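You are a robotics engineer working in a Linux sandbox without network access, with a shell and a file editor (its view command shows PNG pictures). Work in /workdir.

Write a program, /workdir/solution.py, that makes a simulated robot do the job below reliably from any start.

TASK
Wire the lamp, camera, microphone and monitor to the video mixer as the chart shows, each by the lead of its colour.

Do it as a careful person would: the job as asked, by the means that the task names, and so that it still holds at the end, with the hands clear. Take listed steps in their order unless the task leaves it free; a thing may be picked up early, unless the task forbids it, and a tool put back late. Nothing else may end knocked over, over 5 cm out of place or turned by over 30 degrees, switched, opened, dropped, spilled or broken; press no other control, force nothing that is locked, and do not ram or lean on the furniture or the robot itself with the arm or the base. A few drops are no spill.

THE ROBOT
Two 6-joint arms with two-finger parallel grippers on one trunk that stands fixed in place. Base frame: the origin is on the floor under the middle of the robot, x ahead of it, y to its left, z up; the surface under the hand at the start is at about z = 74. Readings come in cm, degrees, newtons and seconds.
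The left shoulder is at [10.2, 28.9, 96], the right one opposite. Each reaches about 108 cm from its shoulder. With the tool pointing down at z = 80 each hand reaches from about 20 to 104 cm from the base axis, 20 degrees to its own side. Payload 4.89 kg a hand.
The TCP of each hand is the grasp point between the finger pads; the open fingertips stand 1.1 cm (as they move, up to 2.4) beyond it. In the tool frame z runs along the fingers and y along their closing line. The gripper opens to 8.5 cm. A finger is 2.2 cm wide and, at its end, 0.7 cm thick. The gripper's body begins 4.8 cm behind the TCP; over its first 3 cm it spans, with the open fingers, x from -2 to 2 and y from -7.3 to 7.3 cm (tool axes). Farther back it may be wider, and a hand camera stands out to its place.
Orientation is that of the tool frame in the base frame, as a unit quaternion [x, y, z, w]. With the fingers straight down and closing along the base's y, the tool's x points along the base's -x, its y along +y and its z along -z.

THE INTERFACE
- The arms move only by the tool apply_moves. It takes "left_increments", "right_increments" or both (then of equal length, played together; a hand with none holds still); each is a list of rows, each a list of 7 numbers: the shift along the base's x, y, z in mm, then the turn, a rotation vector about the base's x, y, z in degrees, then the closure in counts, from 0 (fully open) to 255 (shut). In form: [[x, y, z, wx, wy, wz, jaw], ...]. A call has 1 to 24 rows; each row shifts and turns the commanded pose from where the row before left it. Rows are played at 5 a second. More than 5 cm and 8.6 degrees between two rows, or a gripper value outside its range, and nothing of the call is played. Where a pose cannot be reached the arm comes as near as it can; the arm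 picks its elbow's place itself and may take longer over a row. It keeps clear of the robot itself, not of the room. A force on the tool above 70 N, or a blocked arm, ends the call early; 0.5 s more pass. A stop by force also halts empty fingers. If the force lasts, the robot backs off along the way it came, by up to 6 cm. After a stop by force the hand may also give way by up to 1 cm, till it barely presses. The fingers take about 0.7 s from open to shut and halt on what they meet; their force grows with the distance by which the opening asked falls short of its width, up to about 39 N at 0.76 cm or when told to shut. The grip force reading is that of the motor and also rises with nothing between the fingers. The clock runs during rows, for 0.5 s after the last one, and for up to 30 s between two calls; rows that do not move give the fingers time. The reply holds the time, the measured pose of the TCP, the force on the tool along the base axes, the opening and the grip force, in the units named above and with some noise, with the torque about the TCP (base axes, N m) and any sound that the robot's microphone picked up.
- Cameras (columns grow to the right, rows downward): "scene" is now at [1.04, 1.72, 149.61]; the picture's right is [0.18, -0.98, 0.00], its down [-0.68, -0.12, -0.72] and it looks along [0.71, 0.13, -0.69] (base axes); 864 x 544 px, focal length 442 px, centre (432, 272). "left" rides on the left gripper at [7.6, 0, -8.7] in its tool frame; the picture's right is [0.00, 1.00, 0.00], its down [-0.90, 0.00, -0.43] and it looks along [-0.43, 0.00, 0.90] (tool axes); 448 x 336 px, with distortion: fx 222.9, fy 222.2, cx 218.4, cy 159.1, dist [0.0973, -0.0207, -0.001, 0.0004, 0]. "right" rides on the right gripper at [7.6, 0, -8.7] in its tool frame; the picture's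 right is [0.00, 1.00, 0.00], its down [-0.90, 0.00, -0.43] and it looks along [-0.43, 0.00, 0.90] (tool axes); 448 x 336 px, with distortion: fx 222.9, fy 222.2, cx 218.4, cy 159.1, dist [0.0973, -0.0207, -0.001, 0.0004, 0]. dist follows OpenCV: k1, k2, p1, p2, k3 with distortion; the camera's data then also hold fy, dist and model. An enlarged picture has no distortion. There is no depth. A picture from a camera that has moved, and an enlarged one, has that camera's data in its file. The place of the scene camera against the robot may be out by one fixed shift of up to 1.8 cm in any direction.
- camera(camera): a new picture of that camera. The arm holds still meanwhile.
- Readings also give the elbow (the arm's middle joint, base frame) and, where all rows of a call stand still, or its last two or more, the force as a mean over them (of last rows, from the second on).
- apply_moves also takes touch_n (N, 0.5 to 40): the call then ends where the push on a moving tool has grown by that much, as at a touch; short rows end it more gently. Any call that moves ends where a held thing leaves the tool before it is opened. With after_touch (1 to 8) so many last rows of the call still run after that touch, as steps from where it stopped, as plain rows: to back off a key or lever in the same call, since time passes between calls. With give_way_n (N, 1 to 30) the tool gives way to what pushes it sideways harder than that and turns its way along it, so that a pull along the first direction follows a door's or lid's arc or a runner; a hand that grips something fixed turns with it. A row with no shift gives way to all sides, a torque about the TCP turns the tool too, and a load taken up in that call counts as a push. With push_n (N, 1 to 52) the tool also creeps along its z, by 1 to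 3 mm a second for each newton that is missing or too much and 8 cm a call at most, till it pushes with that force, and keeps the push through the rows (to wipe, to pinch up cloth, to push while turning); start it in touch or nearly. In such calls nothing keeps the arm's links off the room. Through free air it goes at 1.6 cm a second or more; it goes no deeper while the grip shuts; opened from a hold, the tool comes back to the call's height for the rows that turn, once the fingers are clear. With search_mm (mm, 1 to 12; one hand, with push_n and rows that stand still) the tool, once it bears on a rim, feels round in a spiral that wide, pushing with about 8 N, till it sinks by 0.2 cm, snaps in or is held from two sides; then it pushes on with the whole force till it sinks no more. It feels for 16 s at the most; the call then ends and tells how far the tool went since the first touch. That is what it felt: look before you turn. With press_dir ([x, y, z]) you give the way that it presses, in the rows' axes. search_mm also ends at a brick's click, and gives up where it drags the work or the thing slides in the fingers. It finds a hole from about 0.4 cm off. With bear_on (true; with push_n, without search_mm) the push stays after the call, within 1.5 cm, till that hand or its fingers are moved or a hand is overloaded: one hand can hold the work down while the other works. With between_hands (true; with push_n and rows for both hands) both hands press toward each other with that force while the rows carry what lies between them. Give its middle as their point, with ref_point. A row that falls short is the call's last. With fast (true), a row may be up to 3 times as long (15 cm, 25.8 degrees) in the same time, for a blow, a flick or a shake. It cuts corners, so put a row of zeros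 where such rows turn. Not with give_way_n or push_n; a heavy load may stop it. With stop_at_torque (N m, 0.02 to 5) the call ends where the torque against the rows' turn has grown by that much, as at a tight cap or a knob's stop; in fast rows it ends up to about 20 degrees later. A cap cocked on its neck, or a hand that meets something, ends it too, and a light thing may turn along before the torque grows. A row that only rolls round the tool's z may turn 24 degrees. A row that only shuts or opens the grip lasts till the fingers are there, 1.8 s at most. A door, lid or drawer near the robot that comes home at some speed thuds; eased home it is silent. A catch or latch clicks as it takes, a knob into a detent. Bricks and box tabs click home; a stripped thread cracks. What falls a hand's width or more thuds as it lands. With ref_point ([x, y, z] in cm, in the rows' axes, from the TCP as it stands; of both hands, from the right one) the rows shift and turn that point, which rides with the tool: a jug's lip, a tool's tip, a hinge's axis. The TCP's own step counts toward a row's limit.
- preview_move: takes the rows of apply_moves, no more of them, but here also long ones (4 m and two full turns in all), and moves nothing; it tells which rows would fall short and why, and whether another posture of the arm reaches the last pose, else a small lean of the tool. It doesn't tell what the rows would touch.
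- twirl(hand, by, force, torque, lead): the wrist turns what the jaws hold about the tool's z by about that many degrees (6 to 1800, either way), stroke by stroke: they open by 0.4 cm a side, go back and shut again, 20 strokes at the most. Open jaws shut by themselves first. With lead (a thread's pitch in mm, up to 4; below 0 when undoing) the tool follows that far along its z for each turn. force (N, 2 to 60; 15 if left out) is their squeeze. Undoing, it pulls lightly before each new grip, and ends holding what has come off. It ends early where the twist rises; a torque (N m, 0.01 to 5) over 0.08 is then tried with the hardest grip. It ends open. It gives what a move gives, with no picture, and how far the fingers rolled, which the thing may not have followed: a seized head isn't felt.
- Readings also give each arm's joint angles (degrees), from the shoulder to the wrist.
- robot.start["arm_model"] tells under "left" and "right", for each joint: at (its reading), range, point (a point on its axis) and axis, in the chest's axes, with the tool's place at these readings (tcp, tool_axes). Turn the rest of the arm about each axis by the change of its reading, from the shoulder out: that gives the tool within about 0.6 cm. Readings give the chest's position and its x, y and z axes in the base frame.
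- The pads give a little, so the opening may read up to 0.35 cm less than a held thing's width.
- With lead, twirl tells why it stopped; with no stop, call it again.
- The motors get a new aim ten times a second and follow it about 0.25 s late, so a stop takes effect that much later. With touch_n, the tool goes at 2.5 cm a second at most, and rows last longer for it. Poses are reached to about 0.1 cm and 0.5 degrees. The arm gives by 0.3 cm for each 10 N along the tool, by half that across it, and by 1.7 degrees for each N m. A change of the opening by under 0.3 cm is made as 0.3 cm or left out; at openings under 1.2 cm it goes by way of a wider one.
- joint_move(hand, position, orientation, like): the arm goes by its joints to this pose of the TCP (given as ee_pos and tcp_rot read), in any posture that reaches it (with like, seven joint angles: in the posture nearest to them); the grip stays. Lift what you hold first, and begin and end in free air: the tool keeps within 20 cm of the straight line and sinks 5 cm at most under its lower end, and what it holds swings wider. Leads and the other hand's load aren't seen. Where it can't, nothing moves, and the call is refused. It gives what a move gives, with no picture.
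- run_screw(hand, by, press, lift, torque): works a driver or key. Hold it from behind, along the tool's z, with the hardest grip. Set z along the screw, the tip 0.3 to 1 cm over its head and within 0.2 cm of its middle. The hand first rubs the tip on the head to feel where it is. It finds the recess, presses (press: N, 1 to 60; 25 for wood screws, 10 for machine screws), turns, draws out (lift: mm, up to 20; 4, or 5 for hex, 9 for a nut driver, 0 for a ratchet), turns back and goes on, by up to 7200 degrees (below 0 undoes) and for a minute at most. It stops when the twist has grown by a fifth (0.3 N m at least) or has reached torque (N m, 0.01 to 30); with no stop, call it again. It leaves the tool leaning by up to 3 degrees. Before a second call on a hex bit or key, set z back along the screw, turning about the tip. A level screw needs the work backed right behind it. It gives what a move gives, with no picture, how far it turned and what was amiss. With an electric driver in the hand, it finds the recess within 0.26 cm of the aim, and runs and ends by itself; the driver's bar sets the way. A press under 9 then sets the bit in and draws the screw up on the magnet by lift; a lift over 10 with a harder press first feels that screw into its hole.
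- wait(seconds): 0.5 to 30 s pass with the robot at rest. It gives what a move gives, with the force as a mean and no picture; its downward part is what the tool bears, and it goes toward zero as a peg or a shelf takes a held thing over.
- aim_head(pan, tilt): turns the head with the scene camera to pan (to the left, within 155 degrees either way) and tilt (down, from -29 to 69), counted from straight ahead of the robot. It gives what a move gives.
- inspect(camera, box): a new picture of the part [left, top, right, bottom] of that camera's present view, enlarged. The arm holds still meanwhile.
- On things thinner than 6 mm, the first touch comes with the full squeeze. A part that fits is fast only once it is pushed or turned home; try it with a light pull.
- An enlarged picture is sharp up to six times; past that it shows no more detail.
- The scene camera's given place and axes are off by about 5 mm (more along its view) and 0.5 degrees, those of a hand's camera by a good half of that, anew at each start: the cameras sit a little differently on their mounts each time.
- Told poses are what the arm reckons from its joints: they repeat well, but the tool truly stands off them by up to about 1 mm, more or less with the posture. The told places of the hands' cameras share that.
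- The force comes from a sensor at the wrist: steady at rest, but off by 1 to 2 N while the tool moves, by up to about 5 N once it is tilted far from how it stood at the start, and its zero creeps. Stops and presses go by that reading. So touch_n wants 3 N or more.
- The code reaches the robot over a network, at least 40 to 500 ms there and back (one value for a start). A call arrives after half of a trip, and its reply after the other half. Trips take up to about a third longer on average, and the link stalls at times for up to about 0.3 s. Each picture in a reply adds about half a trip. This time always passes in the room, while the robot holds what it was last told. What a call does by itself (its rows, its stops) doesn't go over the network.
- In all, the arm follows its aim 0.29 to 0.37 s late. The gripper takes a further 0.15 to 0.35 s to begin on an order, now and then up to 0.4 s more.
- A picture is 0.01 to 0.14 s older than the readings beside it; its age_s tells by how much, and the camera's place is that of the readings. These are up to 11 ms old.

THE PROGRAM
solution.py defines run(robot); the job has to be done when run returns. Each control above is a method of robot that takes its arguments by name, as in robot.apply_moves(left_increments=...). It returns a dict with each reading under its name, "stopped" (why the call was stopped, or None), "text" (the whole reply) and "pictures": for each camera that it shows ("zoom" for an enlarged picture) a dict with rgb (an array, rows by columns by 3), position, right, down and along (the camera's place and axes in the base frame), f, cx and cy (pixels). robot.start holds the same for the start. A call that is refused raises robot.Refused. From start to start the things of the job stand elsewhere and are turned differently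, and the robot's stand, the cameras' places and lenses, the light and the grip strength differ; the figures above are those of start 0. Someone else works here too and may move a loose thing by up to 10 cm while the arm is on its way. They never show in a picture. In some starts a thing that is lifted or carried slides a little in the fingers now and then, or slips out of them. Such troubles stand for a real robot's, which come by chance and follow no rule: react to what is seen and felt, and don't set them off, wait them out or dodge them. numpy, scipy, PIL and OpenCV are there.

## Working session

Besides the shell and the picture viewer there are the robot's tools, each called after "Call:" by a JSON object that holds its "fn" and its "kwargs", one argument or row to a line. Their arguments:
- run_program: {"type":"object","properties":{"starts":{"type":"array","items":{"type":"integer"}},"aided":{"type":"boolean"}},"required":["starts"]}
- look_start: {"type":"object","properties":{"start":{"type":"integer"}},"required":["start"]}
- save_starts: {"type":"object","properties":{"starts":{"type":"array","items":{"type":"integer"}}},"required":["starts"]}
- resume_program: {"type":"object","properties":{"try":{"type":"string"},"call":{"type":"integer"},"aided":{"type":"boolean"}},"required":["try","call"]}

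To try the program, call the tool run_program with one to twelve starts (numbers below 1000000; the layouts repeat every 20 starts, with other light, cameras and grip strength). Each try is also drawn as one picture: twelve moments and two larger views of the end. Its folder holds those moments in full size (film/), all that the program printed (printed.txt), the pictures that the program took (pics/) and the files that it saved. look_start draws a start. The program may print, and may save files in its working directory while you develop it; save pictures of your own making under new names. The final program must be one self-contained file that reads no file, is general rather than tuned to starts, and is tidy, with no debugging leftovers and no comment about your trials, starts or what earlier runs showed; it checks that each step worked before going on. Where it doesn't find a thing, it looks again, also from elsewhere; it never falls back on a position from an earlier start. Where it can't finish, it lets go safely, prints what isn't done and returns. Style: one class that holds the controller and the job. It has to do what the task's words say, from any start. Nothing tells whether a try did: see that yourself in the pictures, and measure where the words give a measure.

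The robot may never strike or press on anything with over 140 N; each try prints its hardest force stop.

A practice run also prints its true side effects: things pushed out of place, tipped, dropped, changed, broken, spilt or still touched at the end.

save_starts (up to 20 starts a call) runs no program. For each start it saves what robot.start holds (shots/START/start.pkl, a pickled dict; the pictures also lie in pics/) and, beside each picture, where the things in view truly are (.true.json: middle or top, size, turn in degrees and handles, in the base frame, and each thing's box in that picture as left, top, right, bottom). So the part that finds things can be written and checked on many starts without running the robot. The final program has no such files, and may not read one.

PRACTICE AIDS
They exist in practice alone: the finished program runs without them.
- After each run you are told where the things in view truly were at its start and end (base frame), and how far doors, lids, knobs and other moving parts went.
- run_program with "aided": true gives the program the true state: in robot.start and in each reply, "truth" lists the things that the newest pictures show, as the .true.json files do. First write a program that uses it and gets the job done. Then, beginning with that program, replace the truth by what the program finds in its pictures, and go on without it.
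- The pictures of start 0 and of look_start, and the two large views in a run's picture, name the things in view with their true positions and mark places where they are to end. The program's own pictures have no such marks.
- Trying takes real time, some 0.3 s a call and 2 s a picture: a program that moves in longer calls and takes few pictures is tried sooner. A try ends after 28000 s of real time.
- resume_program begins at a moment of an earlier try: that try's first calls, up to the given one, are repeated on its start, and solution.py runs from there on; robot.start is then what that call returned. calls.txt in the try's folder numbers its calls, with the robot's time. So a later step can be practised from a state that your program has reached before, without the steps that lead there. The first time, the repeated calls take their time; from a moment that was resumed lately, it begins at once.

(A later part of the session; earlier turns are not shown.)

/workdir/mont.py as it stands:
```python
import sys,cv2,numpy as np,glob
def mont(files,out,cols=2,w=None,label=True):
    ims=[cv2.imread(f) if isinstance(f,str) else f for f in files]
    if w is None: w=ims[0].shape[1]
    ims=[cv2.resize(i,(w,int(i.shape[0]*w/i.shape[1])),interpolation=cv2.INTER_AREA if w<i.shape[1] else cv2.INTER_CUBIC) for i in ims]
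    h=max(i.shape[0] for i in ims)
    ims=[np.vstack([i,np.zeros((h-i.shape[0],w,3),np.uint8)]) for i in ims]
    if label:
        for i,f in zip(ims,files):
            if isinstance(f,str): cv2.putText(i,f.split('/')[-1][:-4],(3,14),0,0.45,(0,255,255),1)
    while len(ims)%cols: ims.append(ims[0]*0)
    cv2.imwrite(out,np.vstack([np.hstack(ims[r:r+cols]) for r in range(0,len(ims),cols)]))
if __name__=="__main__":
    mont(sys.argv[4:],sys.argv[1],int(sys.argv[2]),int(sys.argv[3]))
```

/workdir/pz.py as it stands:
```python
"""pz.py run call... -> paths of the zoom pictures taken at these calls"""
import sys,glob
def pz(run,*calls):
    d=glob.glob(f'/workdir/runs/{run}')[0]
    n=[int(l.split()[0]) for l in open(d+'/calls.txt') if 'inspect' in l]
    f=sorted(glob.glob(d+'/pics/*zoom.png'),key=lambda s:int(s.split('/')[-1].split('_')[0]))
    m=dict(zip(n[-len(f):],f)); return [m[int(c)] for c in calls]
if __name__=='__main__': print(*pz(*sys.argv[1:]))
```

View /workdir/my/a.png

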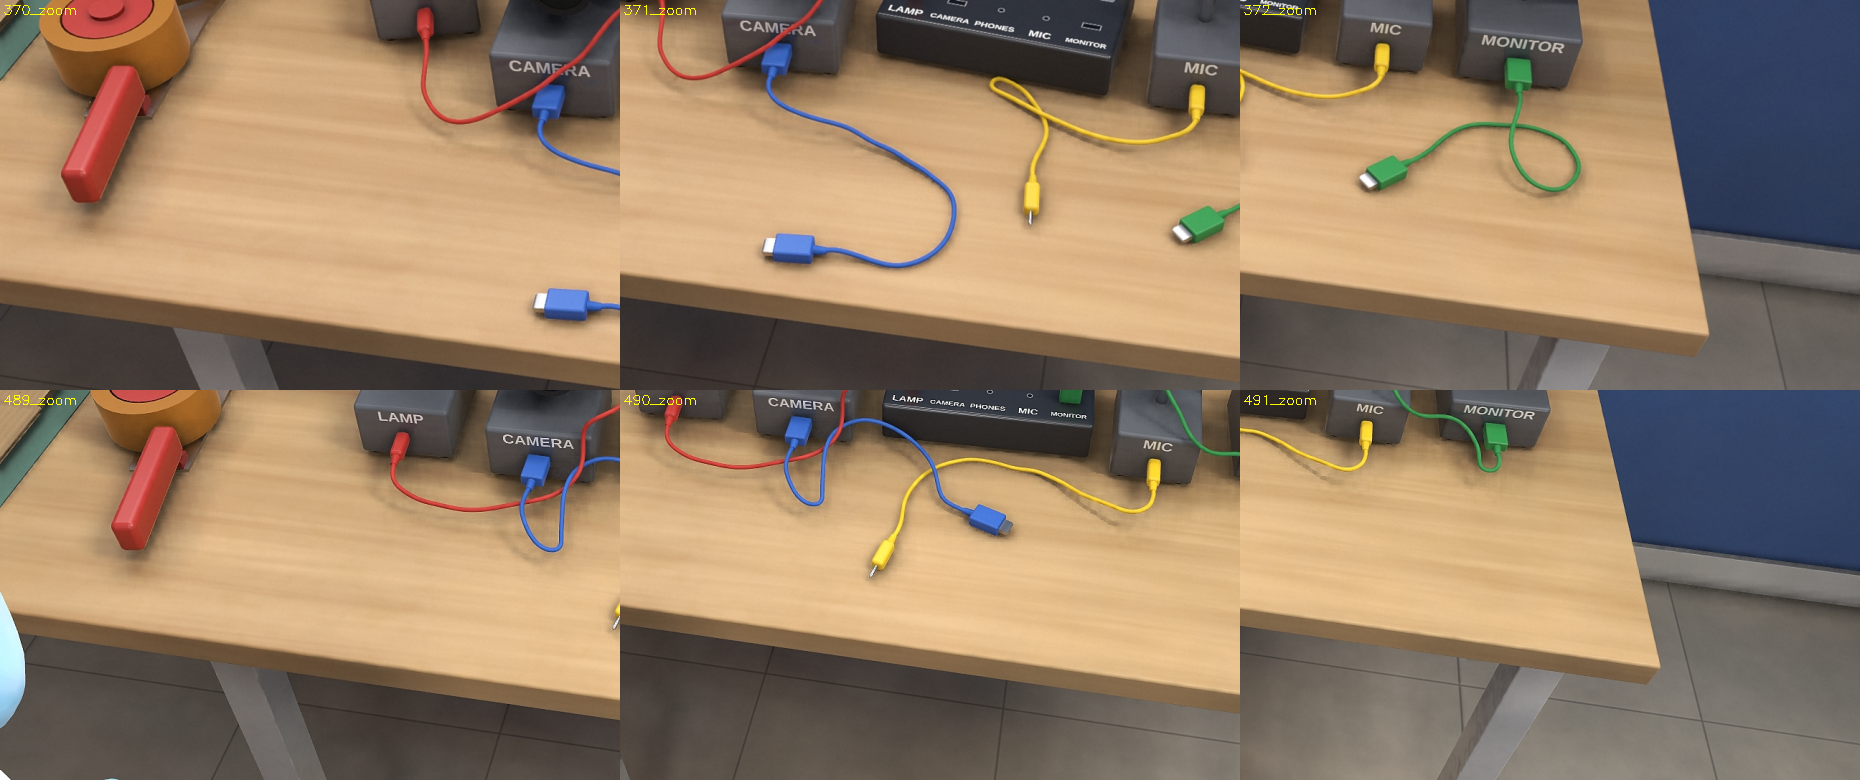

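```bash
cd /workdir && diff src_067/f_job.py src/f_job.py; grep -n 'xs, ys' src_0*/f_job.py; python sh.py 075_start513 | cut -c1-220
```

```text
src_031/f_job.py:165:    def search(self, word, views, xs, ys):
src_031/f_job.py:168:        guesses = [np.array(guess) for guess in product(xs, ys, [self.table + thing.height], range(-35, 36, 5))]
src_038/f_job.py:168:    def search(self, word, views, xs, ys):
src_038/f_job.py:171:        guesses = [np.array(guess) for guess in product(xs, ys, [self.table + thing.height], range(-35, 36, 5))]
src_044/f_job.py:168:    def search(self, word, views, xs, ys):
src_044/f_job.py:171:        guesses = [np.array(guess) for guess in product(xs, ys, [self.table + thing.height], range(-35, 36, 5))]
src_046/f_job.py:169:    def search(self, word, views, xs, ys):
src_046/f_job.py:172:        guesses = [np.array(guess) for guess in product(xs, ys, [self.table + thing.height], range(-35, 36, 5))]
src_046/f_job.py:360:        xs, ys = row[:, 0].mean() + np.array([-31, 9]), np.linspace(row[:, 1].max() + 20, row[:, 1].min() - 17, 4)
src_062/f_job.py:169:    def search(self, word, views, xs, ys):
src_062/f_job.py:172:        guesses = lattice(xs, ys, [self.table + thing.height], range(-35, 36, 5))
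src_062/f_job.py:360:        xs, ys = row[:, 0].mean() + np.array([-31, 9]), np.linspace(row[:, 1].max() + 20, row[:, 1].min() - 17, 4)
src_067/f_job.py:169:    def search(self, word, views, xs, ys):
src_067/f_job.py:172:        guesses = lattice(xs, ys, [self.table + thing.height], range(-35, 36, 5))
src_067/f_job.py:372:        xs, ys = row[:, 0].mean() + np.array([-31, 9]), np.linspace(row[:, 1].max() + 20, row[:, 1].min() - 17, 4)
src_075/f_job.py:169:    def search(self, word, views, xs, ys):
src_075/f_job.py:172:        guesses = lattice(xs, ys, [self.table + thing.height], range(-35, 36, 5))
src_075/f_job.py:372:        xs, ys = row[:, 0].mean() + np.array([-31, 9]), np.linspace(row[:, 1].max() + 20, row[:, 1].min() - 17, 4)

35 free MIC  68,-22@194 rT -35 0.20 0 
89 connect LAM F 65,32@178 lF 12 0.15 0 +
120 connect CAM F 64,14@218 lF 12 0.15 0 +
150 shift CAM  54,25@305 > 57,8@100 lT 0 0.20 0 
172 connect MON F 60,-28@198 rF 20 0.15 0 +
203 shift MIC  65,-7@204 > 61,-29@80 rT 0 0.55 0 
225 connect MIC F 64,-11@200 rF 20 0.15 0 (1.82:14) !the plug did not go in
267 shift MON  54,-14@243 > 53,-22@80 rT 0 0.20 0 
289 shift MON  53,-22@260 > 54,-32@100 rT 0 0.20 0 
311 connect MIC F 58,-21@201 rF 20 0.15 0 (2.00:13) !the plug did not go in
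356 shift MIC  58,-21@230 > 62,2@-100 rT 0 0.55 0 
378 connect MIC F 62,2@101 rF 20 0.15 0 (2.56:3) !the plug did not go in
421 shift MIC  62,1@105 > 64,9@-100 rT 0 0.55 0 
443 connect MIC F 64,7@111 rF 20 0.15 0 (2.67:-0) !the plug did not go in
486 connect MIC F 77,-13@325 rF 20 0.15 0 +
517 connect MON T 54,-32@274 rT 34 0.15 0 + pop(.53:29)(.33:14)+
596 shift LAM  66,44@159 > 61,44@0 lT 0 0.20 0 
618 connect LAM T 61,44@182 lT 34 0.15 0 +
655 connect CAM T 57,8@296 lT 34 0.15 0 +
691 connect MIC T 65,4@110 lT 34 0.15 0 +
```

```bash
cd /workdir && cat src/a_geometry.py src/d_kit.py src/e_arm.py src/e_cable.py
```

```text
"""Wires the lamp, camera, microphone and monitor to the video mixer.

Lengths are in cm, angles in degrees, forces in newtons, places in the base frame.
"""
from collections import Counter, namedtuple
from contextlib import suppress
from functools import lru_cache, partial
from itertools import product
from types import SimpleNamespace as Record

import cv2
import numpy as np
from scipy import ndimage
from scipy.optimize import least_squares, linear_sum_assignment, minimize
from scipy.spatial.transform import Rotation

UP = np.array([0.0, 0.0, 1.0])


# ---------------------------------------------------------------- geometry

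def about_z(angle):
    c, s = np.cos(np.radians(angle)), np.sin(np.radians(angle))
    return np.array([[c, -s, 0], [s, c, 0], [0, 0, 1]])


def about_y(angle):
    c, s = np.cos(np.radians(angle)), np.sin(np.radians(angle))
    return np.array([[c, 0, s], [0, 1, 0], [-s, 0, c]])


def heading(angle):
    return about_z(angle)[:, 0]


def bearing(vector):
    return np.degrees(np.arctan2(vector[1], vector[0]))


def wrap(angle):
    return (angle + 180) % 360 - 180


def length(vector):
    return np.linalg.norm(vector, axis=-1)


def unit(vector):
    return vector / length(vector)


def lattice(*values):
    """Every combination of the values, one to a row."""
    return np.array(list(product(*values)), float)


def climb(score, start, steps):
    """The parameters near start that maximise score, and that score."""
    start, steps = np.asarray(start, float), np.asarray(steps, float)
    steps = np.diag(steps)[steps != 0] if steps.ndim == 1 else steps
    count = len(steps)
    options = dict(initial_simplex=np.vstack([np.zeros(count), np.eye(count)]),
                   xatol=0.02, fatol=1.0, maxfev=120 * count)
    best = minimize(lambda k: -score(start + k @ steps), np.zeros(count), method="Nelder-Mead", options=options)
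    return start + best.x @ steps, -best.fun


# ---------------------------------------------------------------- the kit

def describe_plug(width, tip_size, socket):
    solids = plug_solids(width, tip_size)
    boxes = np.array([(solid.min(axis=0), solid.max(axis=0)) for solid in solids])
    return Record(width=width, tip=tip_size[0], solids=solids, boxes=boxes, socket=socket)


FLAT = describe_plug(2.1, (0.9, 1.4, 0.45), ("slot", (1.61, 0.65)))
BARREL = describe_plug(1.2, (1.0, 0.55, 0.55), ("ring", 0.74))
JACK = describe_plug(1.2, (1.4, 0.35, 0.35), ("ring", 0.54))


def socket_mark(plug, right=0.0):
    return plug.socket[0], right, 0.0, plug.socket[1]


def port_label(word, right):
    return label(word, right, -2.32, 1.1, 3.52)


def describe_device(word, title, plug, depth, width, lever, *tops):
    return Record(word=word, title=title, plug=plug, slope=90, ink=1, height=3.0, cell=0.13,
                  tipping=np.array([lever, (0.5, 0, 0), (1.5, 0, 0.6)]),
                  marks=(label(word, -0.02, 2.12, 1.52, 8.0), socket_mark(plug)),
                  boxes=np.array([((0, -width / 2, -3), (depth, width / 2, 3.2)), *tops]))


# A thing's frame has x pointing into it and its origin in the socket (the mixer's middle one), at height
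# over the table. Boxes are (low, high) corners, the base first. Tipping gives the place, the press and the
# stroke with which a fingertip rocks the thing onto its rear feet.
DEVICES = (
    describe_device("LAMP", "LAMP", BARREL, 11, 8, (4.5, 0, 16.0), ((4.3, -5, 3.2), (7.0, 5, 17.5))),
    describe_device("CAMERA", "CAMERA", FLAT, 12, 10, (2.5, -1.1, 10.0),
                    ((2.5, -4, 3.2), (7, 1.8, 11.2)), ((4.6, 2, 3.2), (7, 5.6, 12)),
                    ((6, -5.6, 3.2), (11.4, 5.6, 13))),
    describe_device("MIC", "MICROPHONE", JACK, 11, 8, (3.45, 0, 14.5), ((3.45, -2.1, 3.2), (7.55, 2.1, 17))),
    describe_device("MONITOR", "MONITOR", FLAT, 11, 10, (4.65, 0, 13.8), ((4.65, -7.5, 3.2), (6.4, 7.5, 15))),
)
PORT_PLACES = (-8.0, -4.0, 0.0, 4.0, 8.0)
MIXER = Record(word="MIXER", slope=0, ink=1, height=4.8, cell=0.25,
               tipping=np.array([(8.85, 0, 0), (0.2, 0, -2.4), (1.2, 0, -0.15)]),
               marks=tuple(("block", right, 4.97, (2.43, 2.25)) for right in PORT_PLACES),
               boxes=np.array([((-3.7, -10.5, -4.8), (9.3, 10.5, 0))]))
CHART_PLACES = (-14.25, -4.75, 4.75, 14.25)
CHART = Record(word="CHART", slope=78, ink=-1, height=23.5, cell=0.25,
               marks=tuple(("block", right, 0.0, (8.3, 4.55)) for right in CHART_PLACES),
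               boxes=np.array([((-5, -21, -23.5), (8, 21, -11)), ((-2.4, -21, -11), (8, 21, 8))]))


# ---------------------------------------------------------------- the arms
# A hand's pose is (x, y, z, yaw, lean, spin): the fingers point down, swung toward yaw by lean.
# Without spin the hand's camera is on the side away from yaw. Yaw and spin count on past a full turn.

SIDES = {"left": 1, "right": -1}
OTHER = {"left": "right", "right": "left"}
PARKED = {"left": np.array([38.0, 58, 103, 0, 0, 0]), "right": np.array([38.0, -56, 103, 0, 0, 0])}
FULL_OPENING, PAD_REACH, PAD_HALF_WIDTH = 8.5, 2.4, 1.1
STIFFNESS, OVER_CABLES = 33.0, 0.55

# A grip on a lying plug: the hand's camera is toward the tip or the cable, its body leans toward the cable,
# the fingers end floor above the table and are turned off the plug's line by skew. Roll is for plugging in.
Grip = namedtuple("Grip", "hand toward_tip lean floor skew roll", defaults=(0.15, 0, 0))


def tool_axes(pose):
    return about_z(pose[3]) @ about_y(-pose[4]) @ about_z(pose[5]) @ np.diag([-1.0, 1, -1])


def shifted(pose, shift):
    return np.concatenate([pose[:3] + shift, pose[3:]])


def rolled(pose, angle):
    """The pose, turned about the level line along its yaw."""
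    axes = Rotation.from_rotvec(heading(pose[3]) * angle, degrees=True).as_matrix() @ tool_axes(pose)
    side = np.copysign(1, pose[4])
    yaw, lean = pose[3] + wrap(bearing(side * axes[:, 2]) - pose[3]), side * np.degrees(np.arccos(-axes[2, 2]))
    return np.array([*pose[:3], yaw, lean, -bearing(side * axes[2] * (-1, 1, 1))])


def pivoted(pose, point, turned):
    """The pose, swung about a point till it has the angles of turned."""
    return np.append(point + tool_axes(turned) @ tool_axes(pose).T @ (pose[:3] - point), turned[3:])


def twisted(pose, socket, inward, angle):
    """The pose, turned about the line that leads into a socket."""
    return pivoted(pose, socket, rolled(pose, angle) if angle and not inward[2] else pose + (0, 0, 0, angle, 0, 0))


def jaw_counts(opening):
    return int(np.clip(round(253 - opening * 253 / FULL_OPENING), 0, 255)) if opening else 255


def stepped(poses, shift, turn):
    """The way from the first pose through the others, in steps of at most shift and turn."""
    for a, b in zip(poses, poses[1:]):
        yaw, lean, spin = (b - a)[3:]
        swing = abs(yaw + spin) + abs(spin) * np.radians(max(abs(a[4]), abs(b[4])))
        count = max(1, int(np.ceil(max(length((b - a)[:3]) / shift, np.hypot(swing, lean) / turn))))
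        yield from (a + (b - a) * (k + 1) / count for k in range(count))


@lru_cache(maxsize=None)
def hand_balls(opening):
    """Balls (x, y, z, radius) in the tool frame that cover the hand; the first four are the fingertips."""
    half = opening / 2
    tips = [(x, side * (half + 0.3), 1.85 - half ** 2 / 14, 0.58) for x in (-0.55, 0.55) for side in (-1, 1)]
    sided = [(0, half + 0.6, -0.2, 1.1), (0, half + 1.0, -2.2, 1.7), (0, 3 + half / 2, -4.8, 2.1),
             *((x, 5.4 + half / 5, -6.3 - half / 2, 1.1) for x in (-0.6, 0.6)), (0, 3, -8, 2.3), (8.1, 1.1, -9.8, 2.4)]
    middle = [(0, 0, -6.5, 2.2), (-4.2, 0, -10, 2.2), *((0, 0, -z, 4.3) for z in (12, 16, 20)),
              (0, 0, -24, 5), (0, 0, -27, 4.5)]
    return np.array(tips + middle + sided + [(x, -y, z, r) for x, y, z, r in sided], float)


def arm_balls(hand, pose, opening):
    """Balls that cover the hand and forearm at a pose, and the wrist's roll; None where it is out of reach."""
    side, axes = SIDES[hand], tool_axes(pose)
    shoulder, wrist = np.array([6.0, 42.0 * side, 96.0]), pose[:3] - 24.21 * axes[:, 2]
    spread = length((wrist - shoulder)[:2])
    if spread < 22:
        return None
    ahead = heading(bearing(wrist - shoulder) + side * np.degrees(np.arcsin(13.39 / spread)))
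    across = np.cross(UP, ahead)
    if abs(axes[:, 2] @ across) > 0.9:
        return None
    link = unit(np.cross(axes[:, 2], across))
    knuckle = wrist - 10 * link + 12.7 * side * across
    out, rise = (knuckle - shoulder) @ ahead, (knuckle - shoulder)[2]
    span = np.hypot(out, rise)
    if not 22 < span < 80.8:
        return None
    raised = np.arctan2(rise, out) + np.arccos((span ** 2 + 42.5 ** 2 - 39.2 ** 2) / (2 * span * 42.5))
    elbow = shoulder + 42.5 * (np.cos(raised) * ahead + np.sin(raised) * UP)
    links = np.vstack([knuckle + np.outer((-12.7, -6.3, 0, 4.5), side * across), np.linspace(knuckle, elbow, 7)[1:]])
    radii = (5.6, 5.8, 6.4, 6.4, 6.0, 5.6, 5.6, 5.6, 5.6, 5.6)
    balls = hand_balls(opening).copy()
    balls[:, :3] = balls[:, :3] @ axes.T + pose[:3]
    roll = np.degrees(np.arctan2(-axes[:, 0] @ np.cross(link, axes[:, 2]), -axes[:, 0] @ link))
    return np.vstack([balls, np.column_stack([links, radii])]), roll


def unwound(hand, pose):
    """The same pose with its yaw counted so that the wrist stays within its range."""
    straight = bearing(pose[:2] - (6, 42 * SIDES[hand])) + 12 * SIDES[hand]
    arm = arm_balls(hand, pose, 0)
    turns = round((pose[3] + pose[5] - straight - (arm[1] if arm else 0)) / 360)
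    return pose - (0, 0, 0, 360 * turns, 0, 0)


def box_gap(balls, pose, boxes):
    local = ((balls[:, :3] - pose[:3]) @ about_z(pose[3]))[:, None]
    outside = np.maximum(np.maximum(boxes[:, 0] - local, local - boxes[:, 1]), 0)
    return np.min(length(outside) - balls[:, 3:])


def ball_gap(some, others):
    return np.min(length(some[:, None, :3] - others[:, :3]) - some[:, 3:] - others[:, 3])


def grip_play(grip):
    """By how much the fingers must open wider than the plug."""
    return 0.8 + 4.5 * np.sin(np.radians(grip.skew)) ** 2


def grip_pose(grip, plug, table):
    """The hand's pose with its fingertips on the middle of a plug."""
    yaw, lean = plug[3] + grip.skew, grip.lean - plug[4]
    c, s = np.cos(np.radians(lean)), np.sin(np.radians(lean))
    place = plug[:3] - PAD_REACH * s * heading(yaw)
    height = max(table, plug[2] - 0.8) + grip.floor + PAD_REACH * c + PAD_HALF_WIDTH * abs(s)
    if grip.toward_tip:
        yaw, lean = yaw + 180, -lean
    pose = unwound(grip.hand, np.array([*place[:2], height, yaw, lean, 0]))
    arm = arm_balls(grip.hand, pose, 0)
    if arm:
        pose[3] -= 1.1 * (arm[1] - np.clip(arm[1], -171, 171))
    return pose


def fingertip(pose, direction):
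    """From the TCP, the part of the shut fingers that lies farthest in a direction."""
    points = np.vstack([pad[pad[:, 2] > 0] for pad in pad_solids(0)]) + (0, 0, PAD_REACH - 1.15)
    points = points @ tool_axes(pose).T
    reach = points @ unit(direction)
    return points[reach > reach.max() - 0.05].mean(axis=0)


# ---------------------------------------------------------------- cables
# A cable is a row of points on the table, up to 1 cm apart, from the middle of one plug to that of the other.

LEAD_LENGTH = 41


def completed(trace, end):
    """A cable from as much of it as could be followed and the place of its other end."""
    points = np.vstack([trace, end[:2]])
    along = np.append(0, np.cumsum(length(np.diff(points, axis=0))))
    return np.column_stack([np.interp(np.linspace(0, along[-1], LEAD_LENGTH + 1), along, row) for row in points.T])


def drawn(cable, place):
    """How a cable will lie once its first point has been drawn to a place."""
    points = (cable @ (1, 1j)).tolist()
    link = abs(points[1] - points[0])
    for first in np.linspace(points[0], complex(*place[:2]), 4)[1:].tolist():
        points[0] = first
        for k in range(1, len(points)):
            step = points[k] - points[k - 1]
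            points[k] = points[k - 1] + step / max(1, abs(step) / max(1, link))
    return np.column_stack([np.real(points), np.imag(points)])


def snag(end, place):
    """How badly a loose end, taken to a place, would hook a lead that lies across its cable."""
    if end.covered is None:
        return 0
    crossing = np.append(end.cable[min(end.covered + 2, LEAD_LENGTH)], end.plug[2])
    turn = abs(wrap(bearing(place[:3] - crossing) - bearing(end.plug[:3] - crossing)))
    return ramp(length(place[:3] - crossing) - end.covered, -16, -2) * (1 + 5 * ramp(turn, 50, 110))
```

```bash
cd /workdir && grep -n 'def most_central' -A6 src/*.py; awk '$1>=225 && $1<=266 || $1>=311 && $1<=355 || $1>=378 && $1<=420 || $1>=443 && $1<=516' runs/075_start513/log.txt | grep -v 'options\|weak plug\| lead ' | cut -c1-260
```

```text
src/b_plates.py:26:def most_central(views, point):
src/b_plates.py-27-    return min(views, key=lambda view: length(project(view, point) - np.divide(view.white.shape[::-1], 2)))
src/b_plates.py-28-
src/b_plates.py-29-
src/b_plates.py-30-def cropped(view, point, half):
src/b_plates.py-31-    """The part of a view within half pixels of point."""
src/b_plates.py-32-    left, top = np.clip(project(view, point) - half, 0, np.subtract(view.white.shape[::-1], 2 * half)).astype(int)
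225 t397 STEP connect MIC False [63.93 -10.94 74.6 199.52 0] <right False 20 0.15 0 0>
227 t406 sight MIC [75.91 -11.91 77 -0.85] [-0.26 0.04 0 -2.28] 0.83
232 t415 pick MIC <right False 20 0.15 0 0> [0.23 0.11 0 0.8 0] propped [-0.01 0.01 0.04 0 3.19] 0.00 0.47
238 t423 held 1.20 [-0.01 -0 0 0 0] [-0.27 -0 2.22] [1.3 -0.1 -0.7]
241 t430 slide [0.01 0 0.02 0 0] 0.33
243 t431 socket MIC False [0 0.04 -0.04] 0.76
245 t435 try 0 0 0.00
254 t444 miss 0.38:3 0.66:3 0.81:5 0.91:9 0.96:14 1.17:15 1.40:14 1.62:16 1.82:14 [-14.3 0.4 7.6] [-0 -0.09 -0.47]
256 t447 TROUBLE the plug did not go in
263 t457 fingers 0
311 t537 STEP connect MIC False [57.61 -21.07 74.6 200.7 0] <right False 20 0.15 0 0>
313 t545 sight MIC [69.78 -13.13 77 -16.07] [-0.02 0 0 -1.55] 0.78
318 t554 pick MIC <right False 20 0.15 0 0> [0.27 0.13 0 0.29 0] propped [-0.12 -0.04 -0.12 -0.14 1.29] 0.00 0.51
324 t562 held 1.20 [0.06 0.02 0 0 0] [-0.22 -0 2.38] [1 0.5 -1]
327 t569 slide [0.03 0 0.04 0 0] 0.29
329 t570 socket MIC False [0 0 0] 0.27
329 t570 socket MIC False [0.01 0.04 -0.04] 0.58
331 t574 try 0 0 0.00
341 t583 miss 0.51:-2 0.52:5 0.64:9 1.12:2 1.15:7 1.29:9 1.74:-0 1.80:6 1.95:10 2.00:13 [-13.2 1.5 8.3] [-0.01 -0.04 -0.47]
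343 t586 TROUBLE the plug did not go in
351 t600 fingers 0
378 t652 STEP connect MIC False [61.95 1.6 74.6 100.63 0] <right False 20 0.15 0 0>
380 t665 sight MIC [73.69 -13.88 77 -12.12] [-0.07 -0.01 0 -1.28] 0.79
384 t672 pick MIC <right False 20 0.15 0 0> [0.19 -0.07 0 -1.98 0] propped [-0 0.02 -0.01 0.17 2.31] 0.00 0.52
390 t681 held 1.20 [0 -0.02 0 0 0] [-0.06 -0 2.26] [1.3 2.2 -2.5]
392 t686 slide [0.06 0 0.09 0 0] 0.21
394 t687 socket MIC False [0 0 0] 0.27
394 t687 socket MIC False [0.01 0.04 -0.08] 0.53
396 t690 try 0 0 0.00
407 t701 miss 0.29:4 0.80:-3 0.83:4 1.24:-1 1.26:5 1.66:1 1.69:3 2.18:-4 2.20:1 2.22:8 2.56:3 [-2.3 2.8 -2.4] [0.02 0.11 -0.52]
409 t704 TROUBLE the plug did not go in
417 t716 fingers 0
443 t763 STEP connect MIC False [64.49 7.28 74.6 111.13 0] <right False 20 0.15 0 0>
445 t772 sight MIC [77.7 -14.6 77 -7.63] [-0.06 0.01 0 -1.3] 0.78
449 t778 pick MIC <right False 20 0.15 0 0> [0.04 -0.11 0 -9.8 0] propped [0.05 -0.01 0.19 1.01 10.75] 0.00 0.43
455 t786 held 1.20 [0.01 -0.05 0 0 0] [-0.05 0 1.9] [1.2 2.2 -1.2]
457 t792 slide [0.02 0 0.03 0 0] 0.29
459 t793 socket MIC False [0 0 0] 0.28
459 t793 socket MIC False [0 0 -0.04] 0.63
461 t796 try 0 0 0.00
472 t807 miss 0.39:1 0.58:3 1.19:-7 1.20:-1 1.25:3 1.44:2 1.84:-2 1.86:5 2.12:4 2.36:5 2.67:-0 [0.4 0.5 0.8] [0 0.01 -0.8]
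474 t810 TROUBLE the plug did not go in
482 t822 fingers 0
486 t828 search MIC [82.13 -15.31 77 -5.08] 0.77
486 t828 track MIC 0.27 [4.43 -0.71 0 2.55]
486 t828 STEP connect MIC False [76.67 -13.35 74.6 324.52 0] <right False 20 0.15 0 0>
488 t836 sight MIC [82.07 -15.31 77 -5.78] [-0.06 -0 0 -0.7] 0.84
492 t841 pick MIC <right False 20 0.15 0 0> [0.02 0.06 0 -0.09 0] propped [0.05 -0.03 -0.08 0.06 0.15] 0.00 0.50
498 t849 held 1.20 [-0.04 0.03 0 0 0] [-0.02 -0 2.31] [1.8 -0.5 1.1]
500 t852 slide [0.01 0 0.01 0 0] 0.32
502 t853 socket MIC False [0 0.04 0] 0.72
504 t856 try 0 0 0.00
510 t862 snap 0.43:3 0.51:7 0.81:6 0.92:8 1.03:13 1.44:7 [-6.9 1 6.2] [-0.01 -0.14 -0.33]
```

```bash
cd /workdir && grep inspect runs/075_start513/calls.txt | awk '$1>=222 && $1<=516 {printf "%s ", $1}'; echo; awk '$1>=236 && $1<=266' runs/075_start513/moves.txt | cut -c1-220
```

```text
223 224 225 227 230 232 238 241 243 263 265 266 267 269 271 285 287 288 289 291 293 307 309 310 311 313 316 318 324 327 329 351 354 355 356 358 360 374 376 377 378 380 382 384 390 392 394 417 419 420 421 423 425 439 441 442 443 445 447 449 455 457 459 482 484 485 486 488 490 492 498 500 502 515 516 
236 r [64.8 -10.6 76.8 -153.4 16.8 0] dev [0.02 -0.05 -0.05] [-0.1 0.2 -0.1] F [2 0 -1]
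237 r [64.8 -10.6 76.8 -153.4 16.8 0] dev [0.01 0.01 -0.05] [-0.1 0.2 -0.2] F [1 -0 -1]
240 r [69.8 -11.8 79 -0.9 20.1 0] dev [-0.01 0.05 -0.01] [0.2 0.1 -0] F [1 1 1]
242 r [69.8 -11.8 79 -0.9 20.1 0] dev [-0.01 0.08 -0.02] [-0.4 -0 -0.1] F [-0 0 0]
244 r [69.8 -11.8 79 -0.9 20.1 0] dev [0.01 -0.05 -0.02] [0.1 0.1 0.4] F [1 1 1]
245 r [71.6 -11.8 78.9 -0.9 20.1 0] dev [0 -0.03 0.01] [0 -0 -0.1] F [1 -0 1]
246 r [72.5 -11.8 78.9 -0.9 20.1 0] dev [-0.12 -0.01 0.02] [0.1 0.2 -0.2] F [-2 -1 1]
247 r [72.7 -11.8 78.9 -0.9 20.1 0] dev [-0.06 0 0.08] [0.1 0.1 -0.2] F [-2 -1 2]
248 r [72.9 -11.9 78.8 -0.9 20.1 0] dev [-0.13 0 0.14] [0.1 0.1 -0.2] F [-5 -1 4]
249 r [73.1 -11.9 78.7 -0.9 20.1 0] dev [-0.25 0.03 0.26] [0.1 0.1 -0.2] F [-8 0 6]
250 r [73.3 -11.9 78.6 -0.9 20.1 0] dev [-0.42 0.04 0.35] [0.1 0.1 -0.2] F [-13 -1 9]
251 r [73.6 -11.9 78.6 -0.9 20.1 0] dev [-0.43 0.07 0.32] [-0 0.2 -0.3] F [-15 -2 11]
252 r [73.8 -11.9 78.6 -0.9 20.1 0] dev [-0.42 0.09 0.25] [0.2 0.4 -0] F [-13 0 8]
253 r [74 -11.9 78.5 -0.9 20.1 0] dev [-0.42 0.07 0.29] [0.1 0.6 -0.1] F [-15 -0 9]
254 r [74.2 -11.9 78.5 -0.9 20.1 0] dev [-0.44 0.09 0.34] [0.2 0.7 -0] F [-14 0 9]
255 r [71.8 -11.9 78.5 -0.9 20.1 0] dev [0.38 -0.02 0.28] [-0.1 -0.2 -0.1] F [12 1 4]
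256 r [69.8 -11.8 79 -0.9 20.1 0] dev [-0.09 0.02 -0.22] [-0.2 -0.2 -0.2] F [10 -0 2]
257 r [66.7 -11.1 79.5 -94.3 18.1 0] dev [-0.1 0.27 0.32] [0.4 -0.7 0.3] F [1 -1 1] stopped in row 15 (right hand): the held thing left the tool; the commanded pose is now the measured one
258 r [66.7 -11.1 79.8 -94.3 18.1 0] dev [-0.04 0 0.1] [0.3 -0.2 0.2] F [1 1 2]
259 r [66.7 -11.1 79.8 -94.3 18.1 0] dev [-0.01 -0.09 0.06] [-0.3 0.1 0.4] F [1 0 2]
260 r [66.7 -11.1 81.3 -94.3 18.1 0] dev [0 0.04 -0.04] [0.3 -0.3 -0.2] F [0 -0 1]
261 r [66.7 -11.1 81.3 -94.3 18.1 0] dev [-0.05 0.05 -0.02] [0.3 -0.2 -0.3] F [-1 -0 1]
262 r [66.7 -11.1 84.8 -94.3 18.1 0] dev [0.1 -0.07 -0.04] [0.2 0.3 -0.2] F [1 0 1]
264 r [38 -56 103 0 0 0] dev [-0.14 0.04 0.03] [0.2 -0.5 0.2] F [2 1 -1]
```

```bash
cd /workdir && python mont.py my/a.png 4 470 $(python pz.py 075_start513 227 241 243 267 313 329 356 380 394 421 445 459 486 488 502 516); awk '$1>=330 && $1<=346 || $1>=395 && $1<=412 || $1>=460 && $1<=477' runs/075_start513/moves.txt | cut -c1-200
```

```text
330 r [63.9 -11.4 79.2 -16.1 20.3 0] dev [-0.01 0.01 0.1] [0.3 -0 0.1] F [-7 -4 21]
331 r [65.6 -11.9 79.1 -16.1 20.3 0] dev [-0.22 0.3 -0.13] [0.4 0.8 0.5] F [-15 4 18]
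332 r [66.5 -12.1 79.1 -16.1 20.3 0] dev [0 -0.02 -0.17] [-0.2 0 -0.3] F [-13 4 15]
333 r [66.7 -12.2 79 -16.1 20.3 0] dev [-0.2 0.02 -0.05] [-0.1 0.3 -0.3] F [-20 4 20]
334 r [66.9 -12.2 78.9 -16.1 20.3 0] dev [-0.29 0.08 0.06] [-0.2 0.4 -0.2] F [-24 5 21]
335 r [67.1 -12.3 78.7 -16.1 20.3 0] dev [-0.03 0.04 0.18] [-0.2 -0.3 -0.3] F [-17 4 23]
336 r [67.3 -12.4 78.8 -16.1 20.3 0] dev [-0.21 0.11 0.13] [-0.1 0.1 -0.2] F [-22 6 21]
337 r [67.5 -12.5 78.7 -16.1 20.3 0] dev [-0.29 0.13 0.28] [-0.1 0.2 -0.2] F [-24 5 23]
338 r [67.7 -12.5 78.6 -16.1 20.3 0] dev [-0.06 0.07 0.32] [-0.1 -0.4 -0.2] F [-14 4 26]
339 r [67.9 -12.6 78.7 -16.1 20.3 0] dev [-0.23 0.08 0.25] [0 0 -0.3] F [-20 5 25]
340 r [68.1 -12.6 78.7 -16.1 20.3 0] dev [-0.29 0.11 0.23] [0 0.1 -0.2] F [-25 5 25]
341 r [68.3 -12.7 78.6 -16.1 20.3 0] dev [-0.45 0.17 0.31] [-0 0.2 -0.1] F [-28 5 27]
342 r [65.8 -12 78.6 -16.1 20.3 0] dev [0.4 -0.26 -0.68] [-0.5 -0.1 -0.6] F [3 0 3]
343 r [63.9 -11.4 79.2 -16.1 20.3 0] dev [-0.08 -0.01 -0.12] [-0 0.5 0.4] F [1 -0 0]
344 r [58.6 -20.6 79.8 -159 20 0] dev [0.06 0.01 -0.02] [-0.3 0.2 0] F [2 2 -2]
345 r [58.6 -20.6 77.8 -159 20 0] dev [0 0.02 0.02] [0.1 -0.3 -0.3] F [2 1 -1]
346 r [58.6 -20.6 76.8 -159 20 0] dev [0 0.02 0.02] [0.1 0.2 0.2] F [1 0 -1]
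395 r [67.9 -12.6 79.1 -12.1 19.6 0] dev [0.04 0.07 -0.01] [-0 -0 0.1] F [-4 1 22]
396 r [69.6 -13 79 -12.1 19.6 0] dev [-0.56 0.21 0.06] [0.4 1.4 0.4] F [-21 3 25]
397 r [70.5 -13.1 79 -12.1 19.6 0] dev [-0.22 -0 -0.05] [-0.1 0.3 -0] F [-25 4 25]
398 r [70.7 -13.2 78.9 -12.1 19.6 0] dev [0.07 -0.09 0.03] [-0.1 -0.1 -0.1] F [-18 4 27]
399 r [70.9 -13.2 78.8 -12.1 19.6 0] dev [-0.12 -0.05 0.08] [-0.3 0.2 -0.2] F [-25 2 28]
400 r [71.1 -13.3 78.8 -12.1 19.6 0] dev [0.07 -0.03 0.06] [-0.2 -0 -0.1] F [-20 3 26]
401 r [71.3 -13.3 78.8 -12.1 19.6 0] dev [-0.12 0.02 0.13] [-0.1 0.3 -0] F [-25 4 28]
402 r [71.5 -13.3 78.7 -12.1 19.6 0] dev [0.05 -0.06 0.04] [-0.1 -0 -0] F [-21 5 29]
403 r [71.8 -13.4 78.8 -12.1 19.6 0] dev [-0.14 -0.03 0.04] [-0.2 0.3 -0] F [-23 4 26]
404 r [72 -13.4 78.7 -12.1 19.6 0] dev [0.14 -0.04 0.03] [-0.1 -0 -0.1] F [-16 3 24]
405 r [72.2 -13.4 78.6 -12.1 19.6 0] dev [-0.06 0 0.13] [-0.2 0.1 -0] F [-22 3 27]
406 r [72.4 -13.5 78.6 -12.1 19.6 0] dev [-0.26 0.05 0.15] [-0.2 0.3 -0] F [-28 4 28]
407 r [72.6 -13.5 78.4 -12.1 19.6 0] dev [-0.15 -0.03 -0.21] [-0.3 0.2 0.1] F [-23 5 22]
408 r [69.5 -12.8 78.4 -12.1 19.6 0] dev [0.52 -0.35 -1.11] [-0.5 0 -0.3] F [1 0 2]
409 r [67.9 -12.6 79.1 -12.1 19.6 0] dev [0.02 0.03 -0.01] [-0 0.2 0.3] F [2 -0 0]
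410 r [62.3 0.7 79.8 98.7 20 0] dev [-0.08 -0.01 -0.05] [0.2 0.1 -0.5] F [1 2 -2]
411 r [62.3 0.7 77.8 98.7 20 0] dev [0.04 0.02 0.01] [0.2 0 0.1] F [2 3 -2]
412 r [62.3 0.7 76.8 98.7 20 0] dev [-0.07 -0.01 -0.05] [-0.3 -0 0.1] F [2 2 -2]
460 r [72 -13.8 78.8 -7.6 20 0] dev [0.01 0.08 0.22] [0.4 -0.1 0.1] F [-5 3 18]
461 r [73.7 -14.1 78.7 -7.6 20 0] dev [-0.48 0.08 0.04] [-0.2 0.6 0.3] F [-19 3 20]
462 r [74.6 -14.2 78.7 -7.6 20 0] dev [-0.11 0.01 -0.15] [-0.1 0.2 -0.4] F [-20 4 18]
463 r [74.8 -14.2 78.6 -7.6 20 0] dev [-0.14 -0.01 -0.07] [-0.1 0.2 -0.4] F [-22 3 20]
464 r [75 -14.2 78.5 -7.6 20 0] dev [0.24 -0.07 -0.06] [-0 -0.4 -0.3] F [-13 2 17]
465 r [75.2 -14.3 78.4 -7.6 20 0] dev [0.03 -0.05 0.07] [0 -0.2 -0.4] F [-18 3 20]
466 r [75.5 -14.3 78.3 -7.6 20 0] dev [-0.14 -0.02 0.08] [-0.1 -0 -0.4] F [-22 2 21]
467 r [75.7 -14.3 78.2 -7.6 20 0] dev [-0.15 0.03 -0.06] [-0.1 0.2 -0.4] F [-21 3 19]
468 r [75.9 -14.4 78.1 -7.6 20 0] dev [0.02 -0 -0.02] [-0.1 0.2 -0.4] F [-18 3 19]
469 r [76.1 -14.4 78 -7.6 20 0] dev [-0.18 0.02 0.07] [0 0.2 -0.4] F [-24 4 23]
470 r [76.3 -14.4 78 -7.6 20 0] dev [-0.14 0.02 0.07] [-0.1 0.2 -0.4] F [-23 3 23]
471 r [76.6 -14.4 78 -7.6 20 0] dev [-0.12 0.02 0.08] [0 0.3 -0.4] F [-25 4 24]
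472 r [76.8 -14.5 77.9 -7.6 20 0] dev [-0.02 0.04 0.1] [-0.1 0.2 -0.4] F [-19 3 21]
473 r [73.5 -14 77.9 -7.6 20 0] dev [0.52 -0.26 -0.85] [-0.1 0.2 -0.4] F [0 1 1]
474 r [72 -13.8 78.8 -7.6 20 0] dev [0.04 0.01 -0.08] [-0.1 0.1 0.1] F [3 0 1]
475 r [64.7 6.8 79.7 102.3 9.2 0] dev [-0.13 -0.04 -0.03] [0.1 -0.1 0] F [1 2 -1]
476 r [64.7 6.8 77.7 102.3 9.2 0] dev [-0 -0.03 0.04] [0.1 -0.1 0] F [1 2 -1]
477 r [64.7 6.8 76.7 102.3 9.2 0] dev [0.02 -0.03 0.03] [-0.5 0.3 0.1] F [1 3 -1]
```

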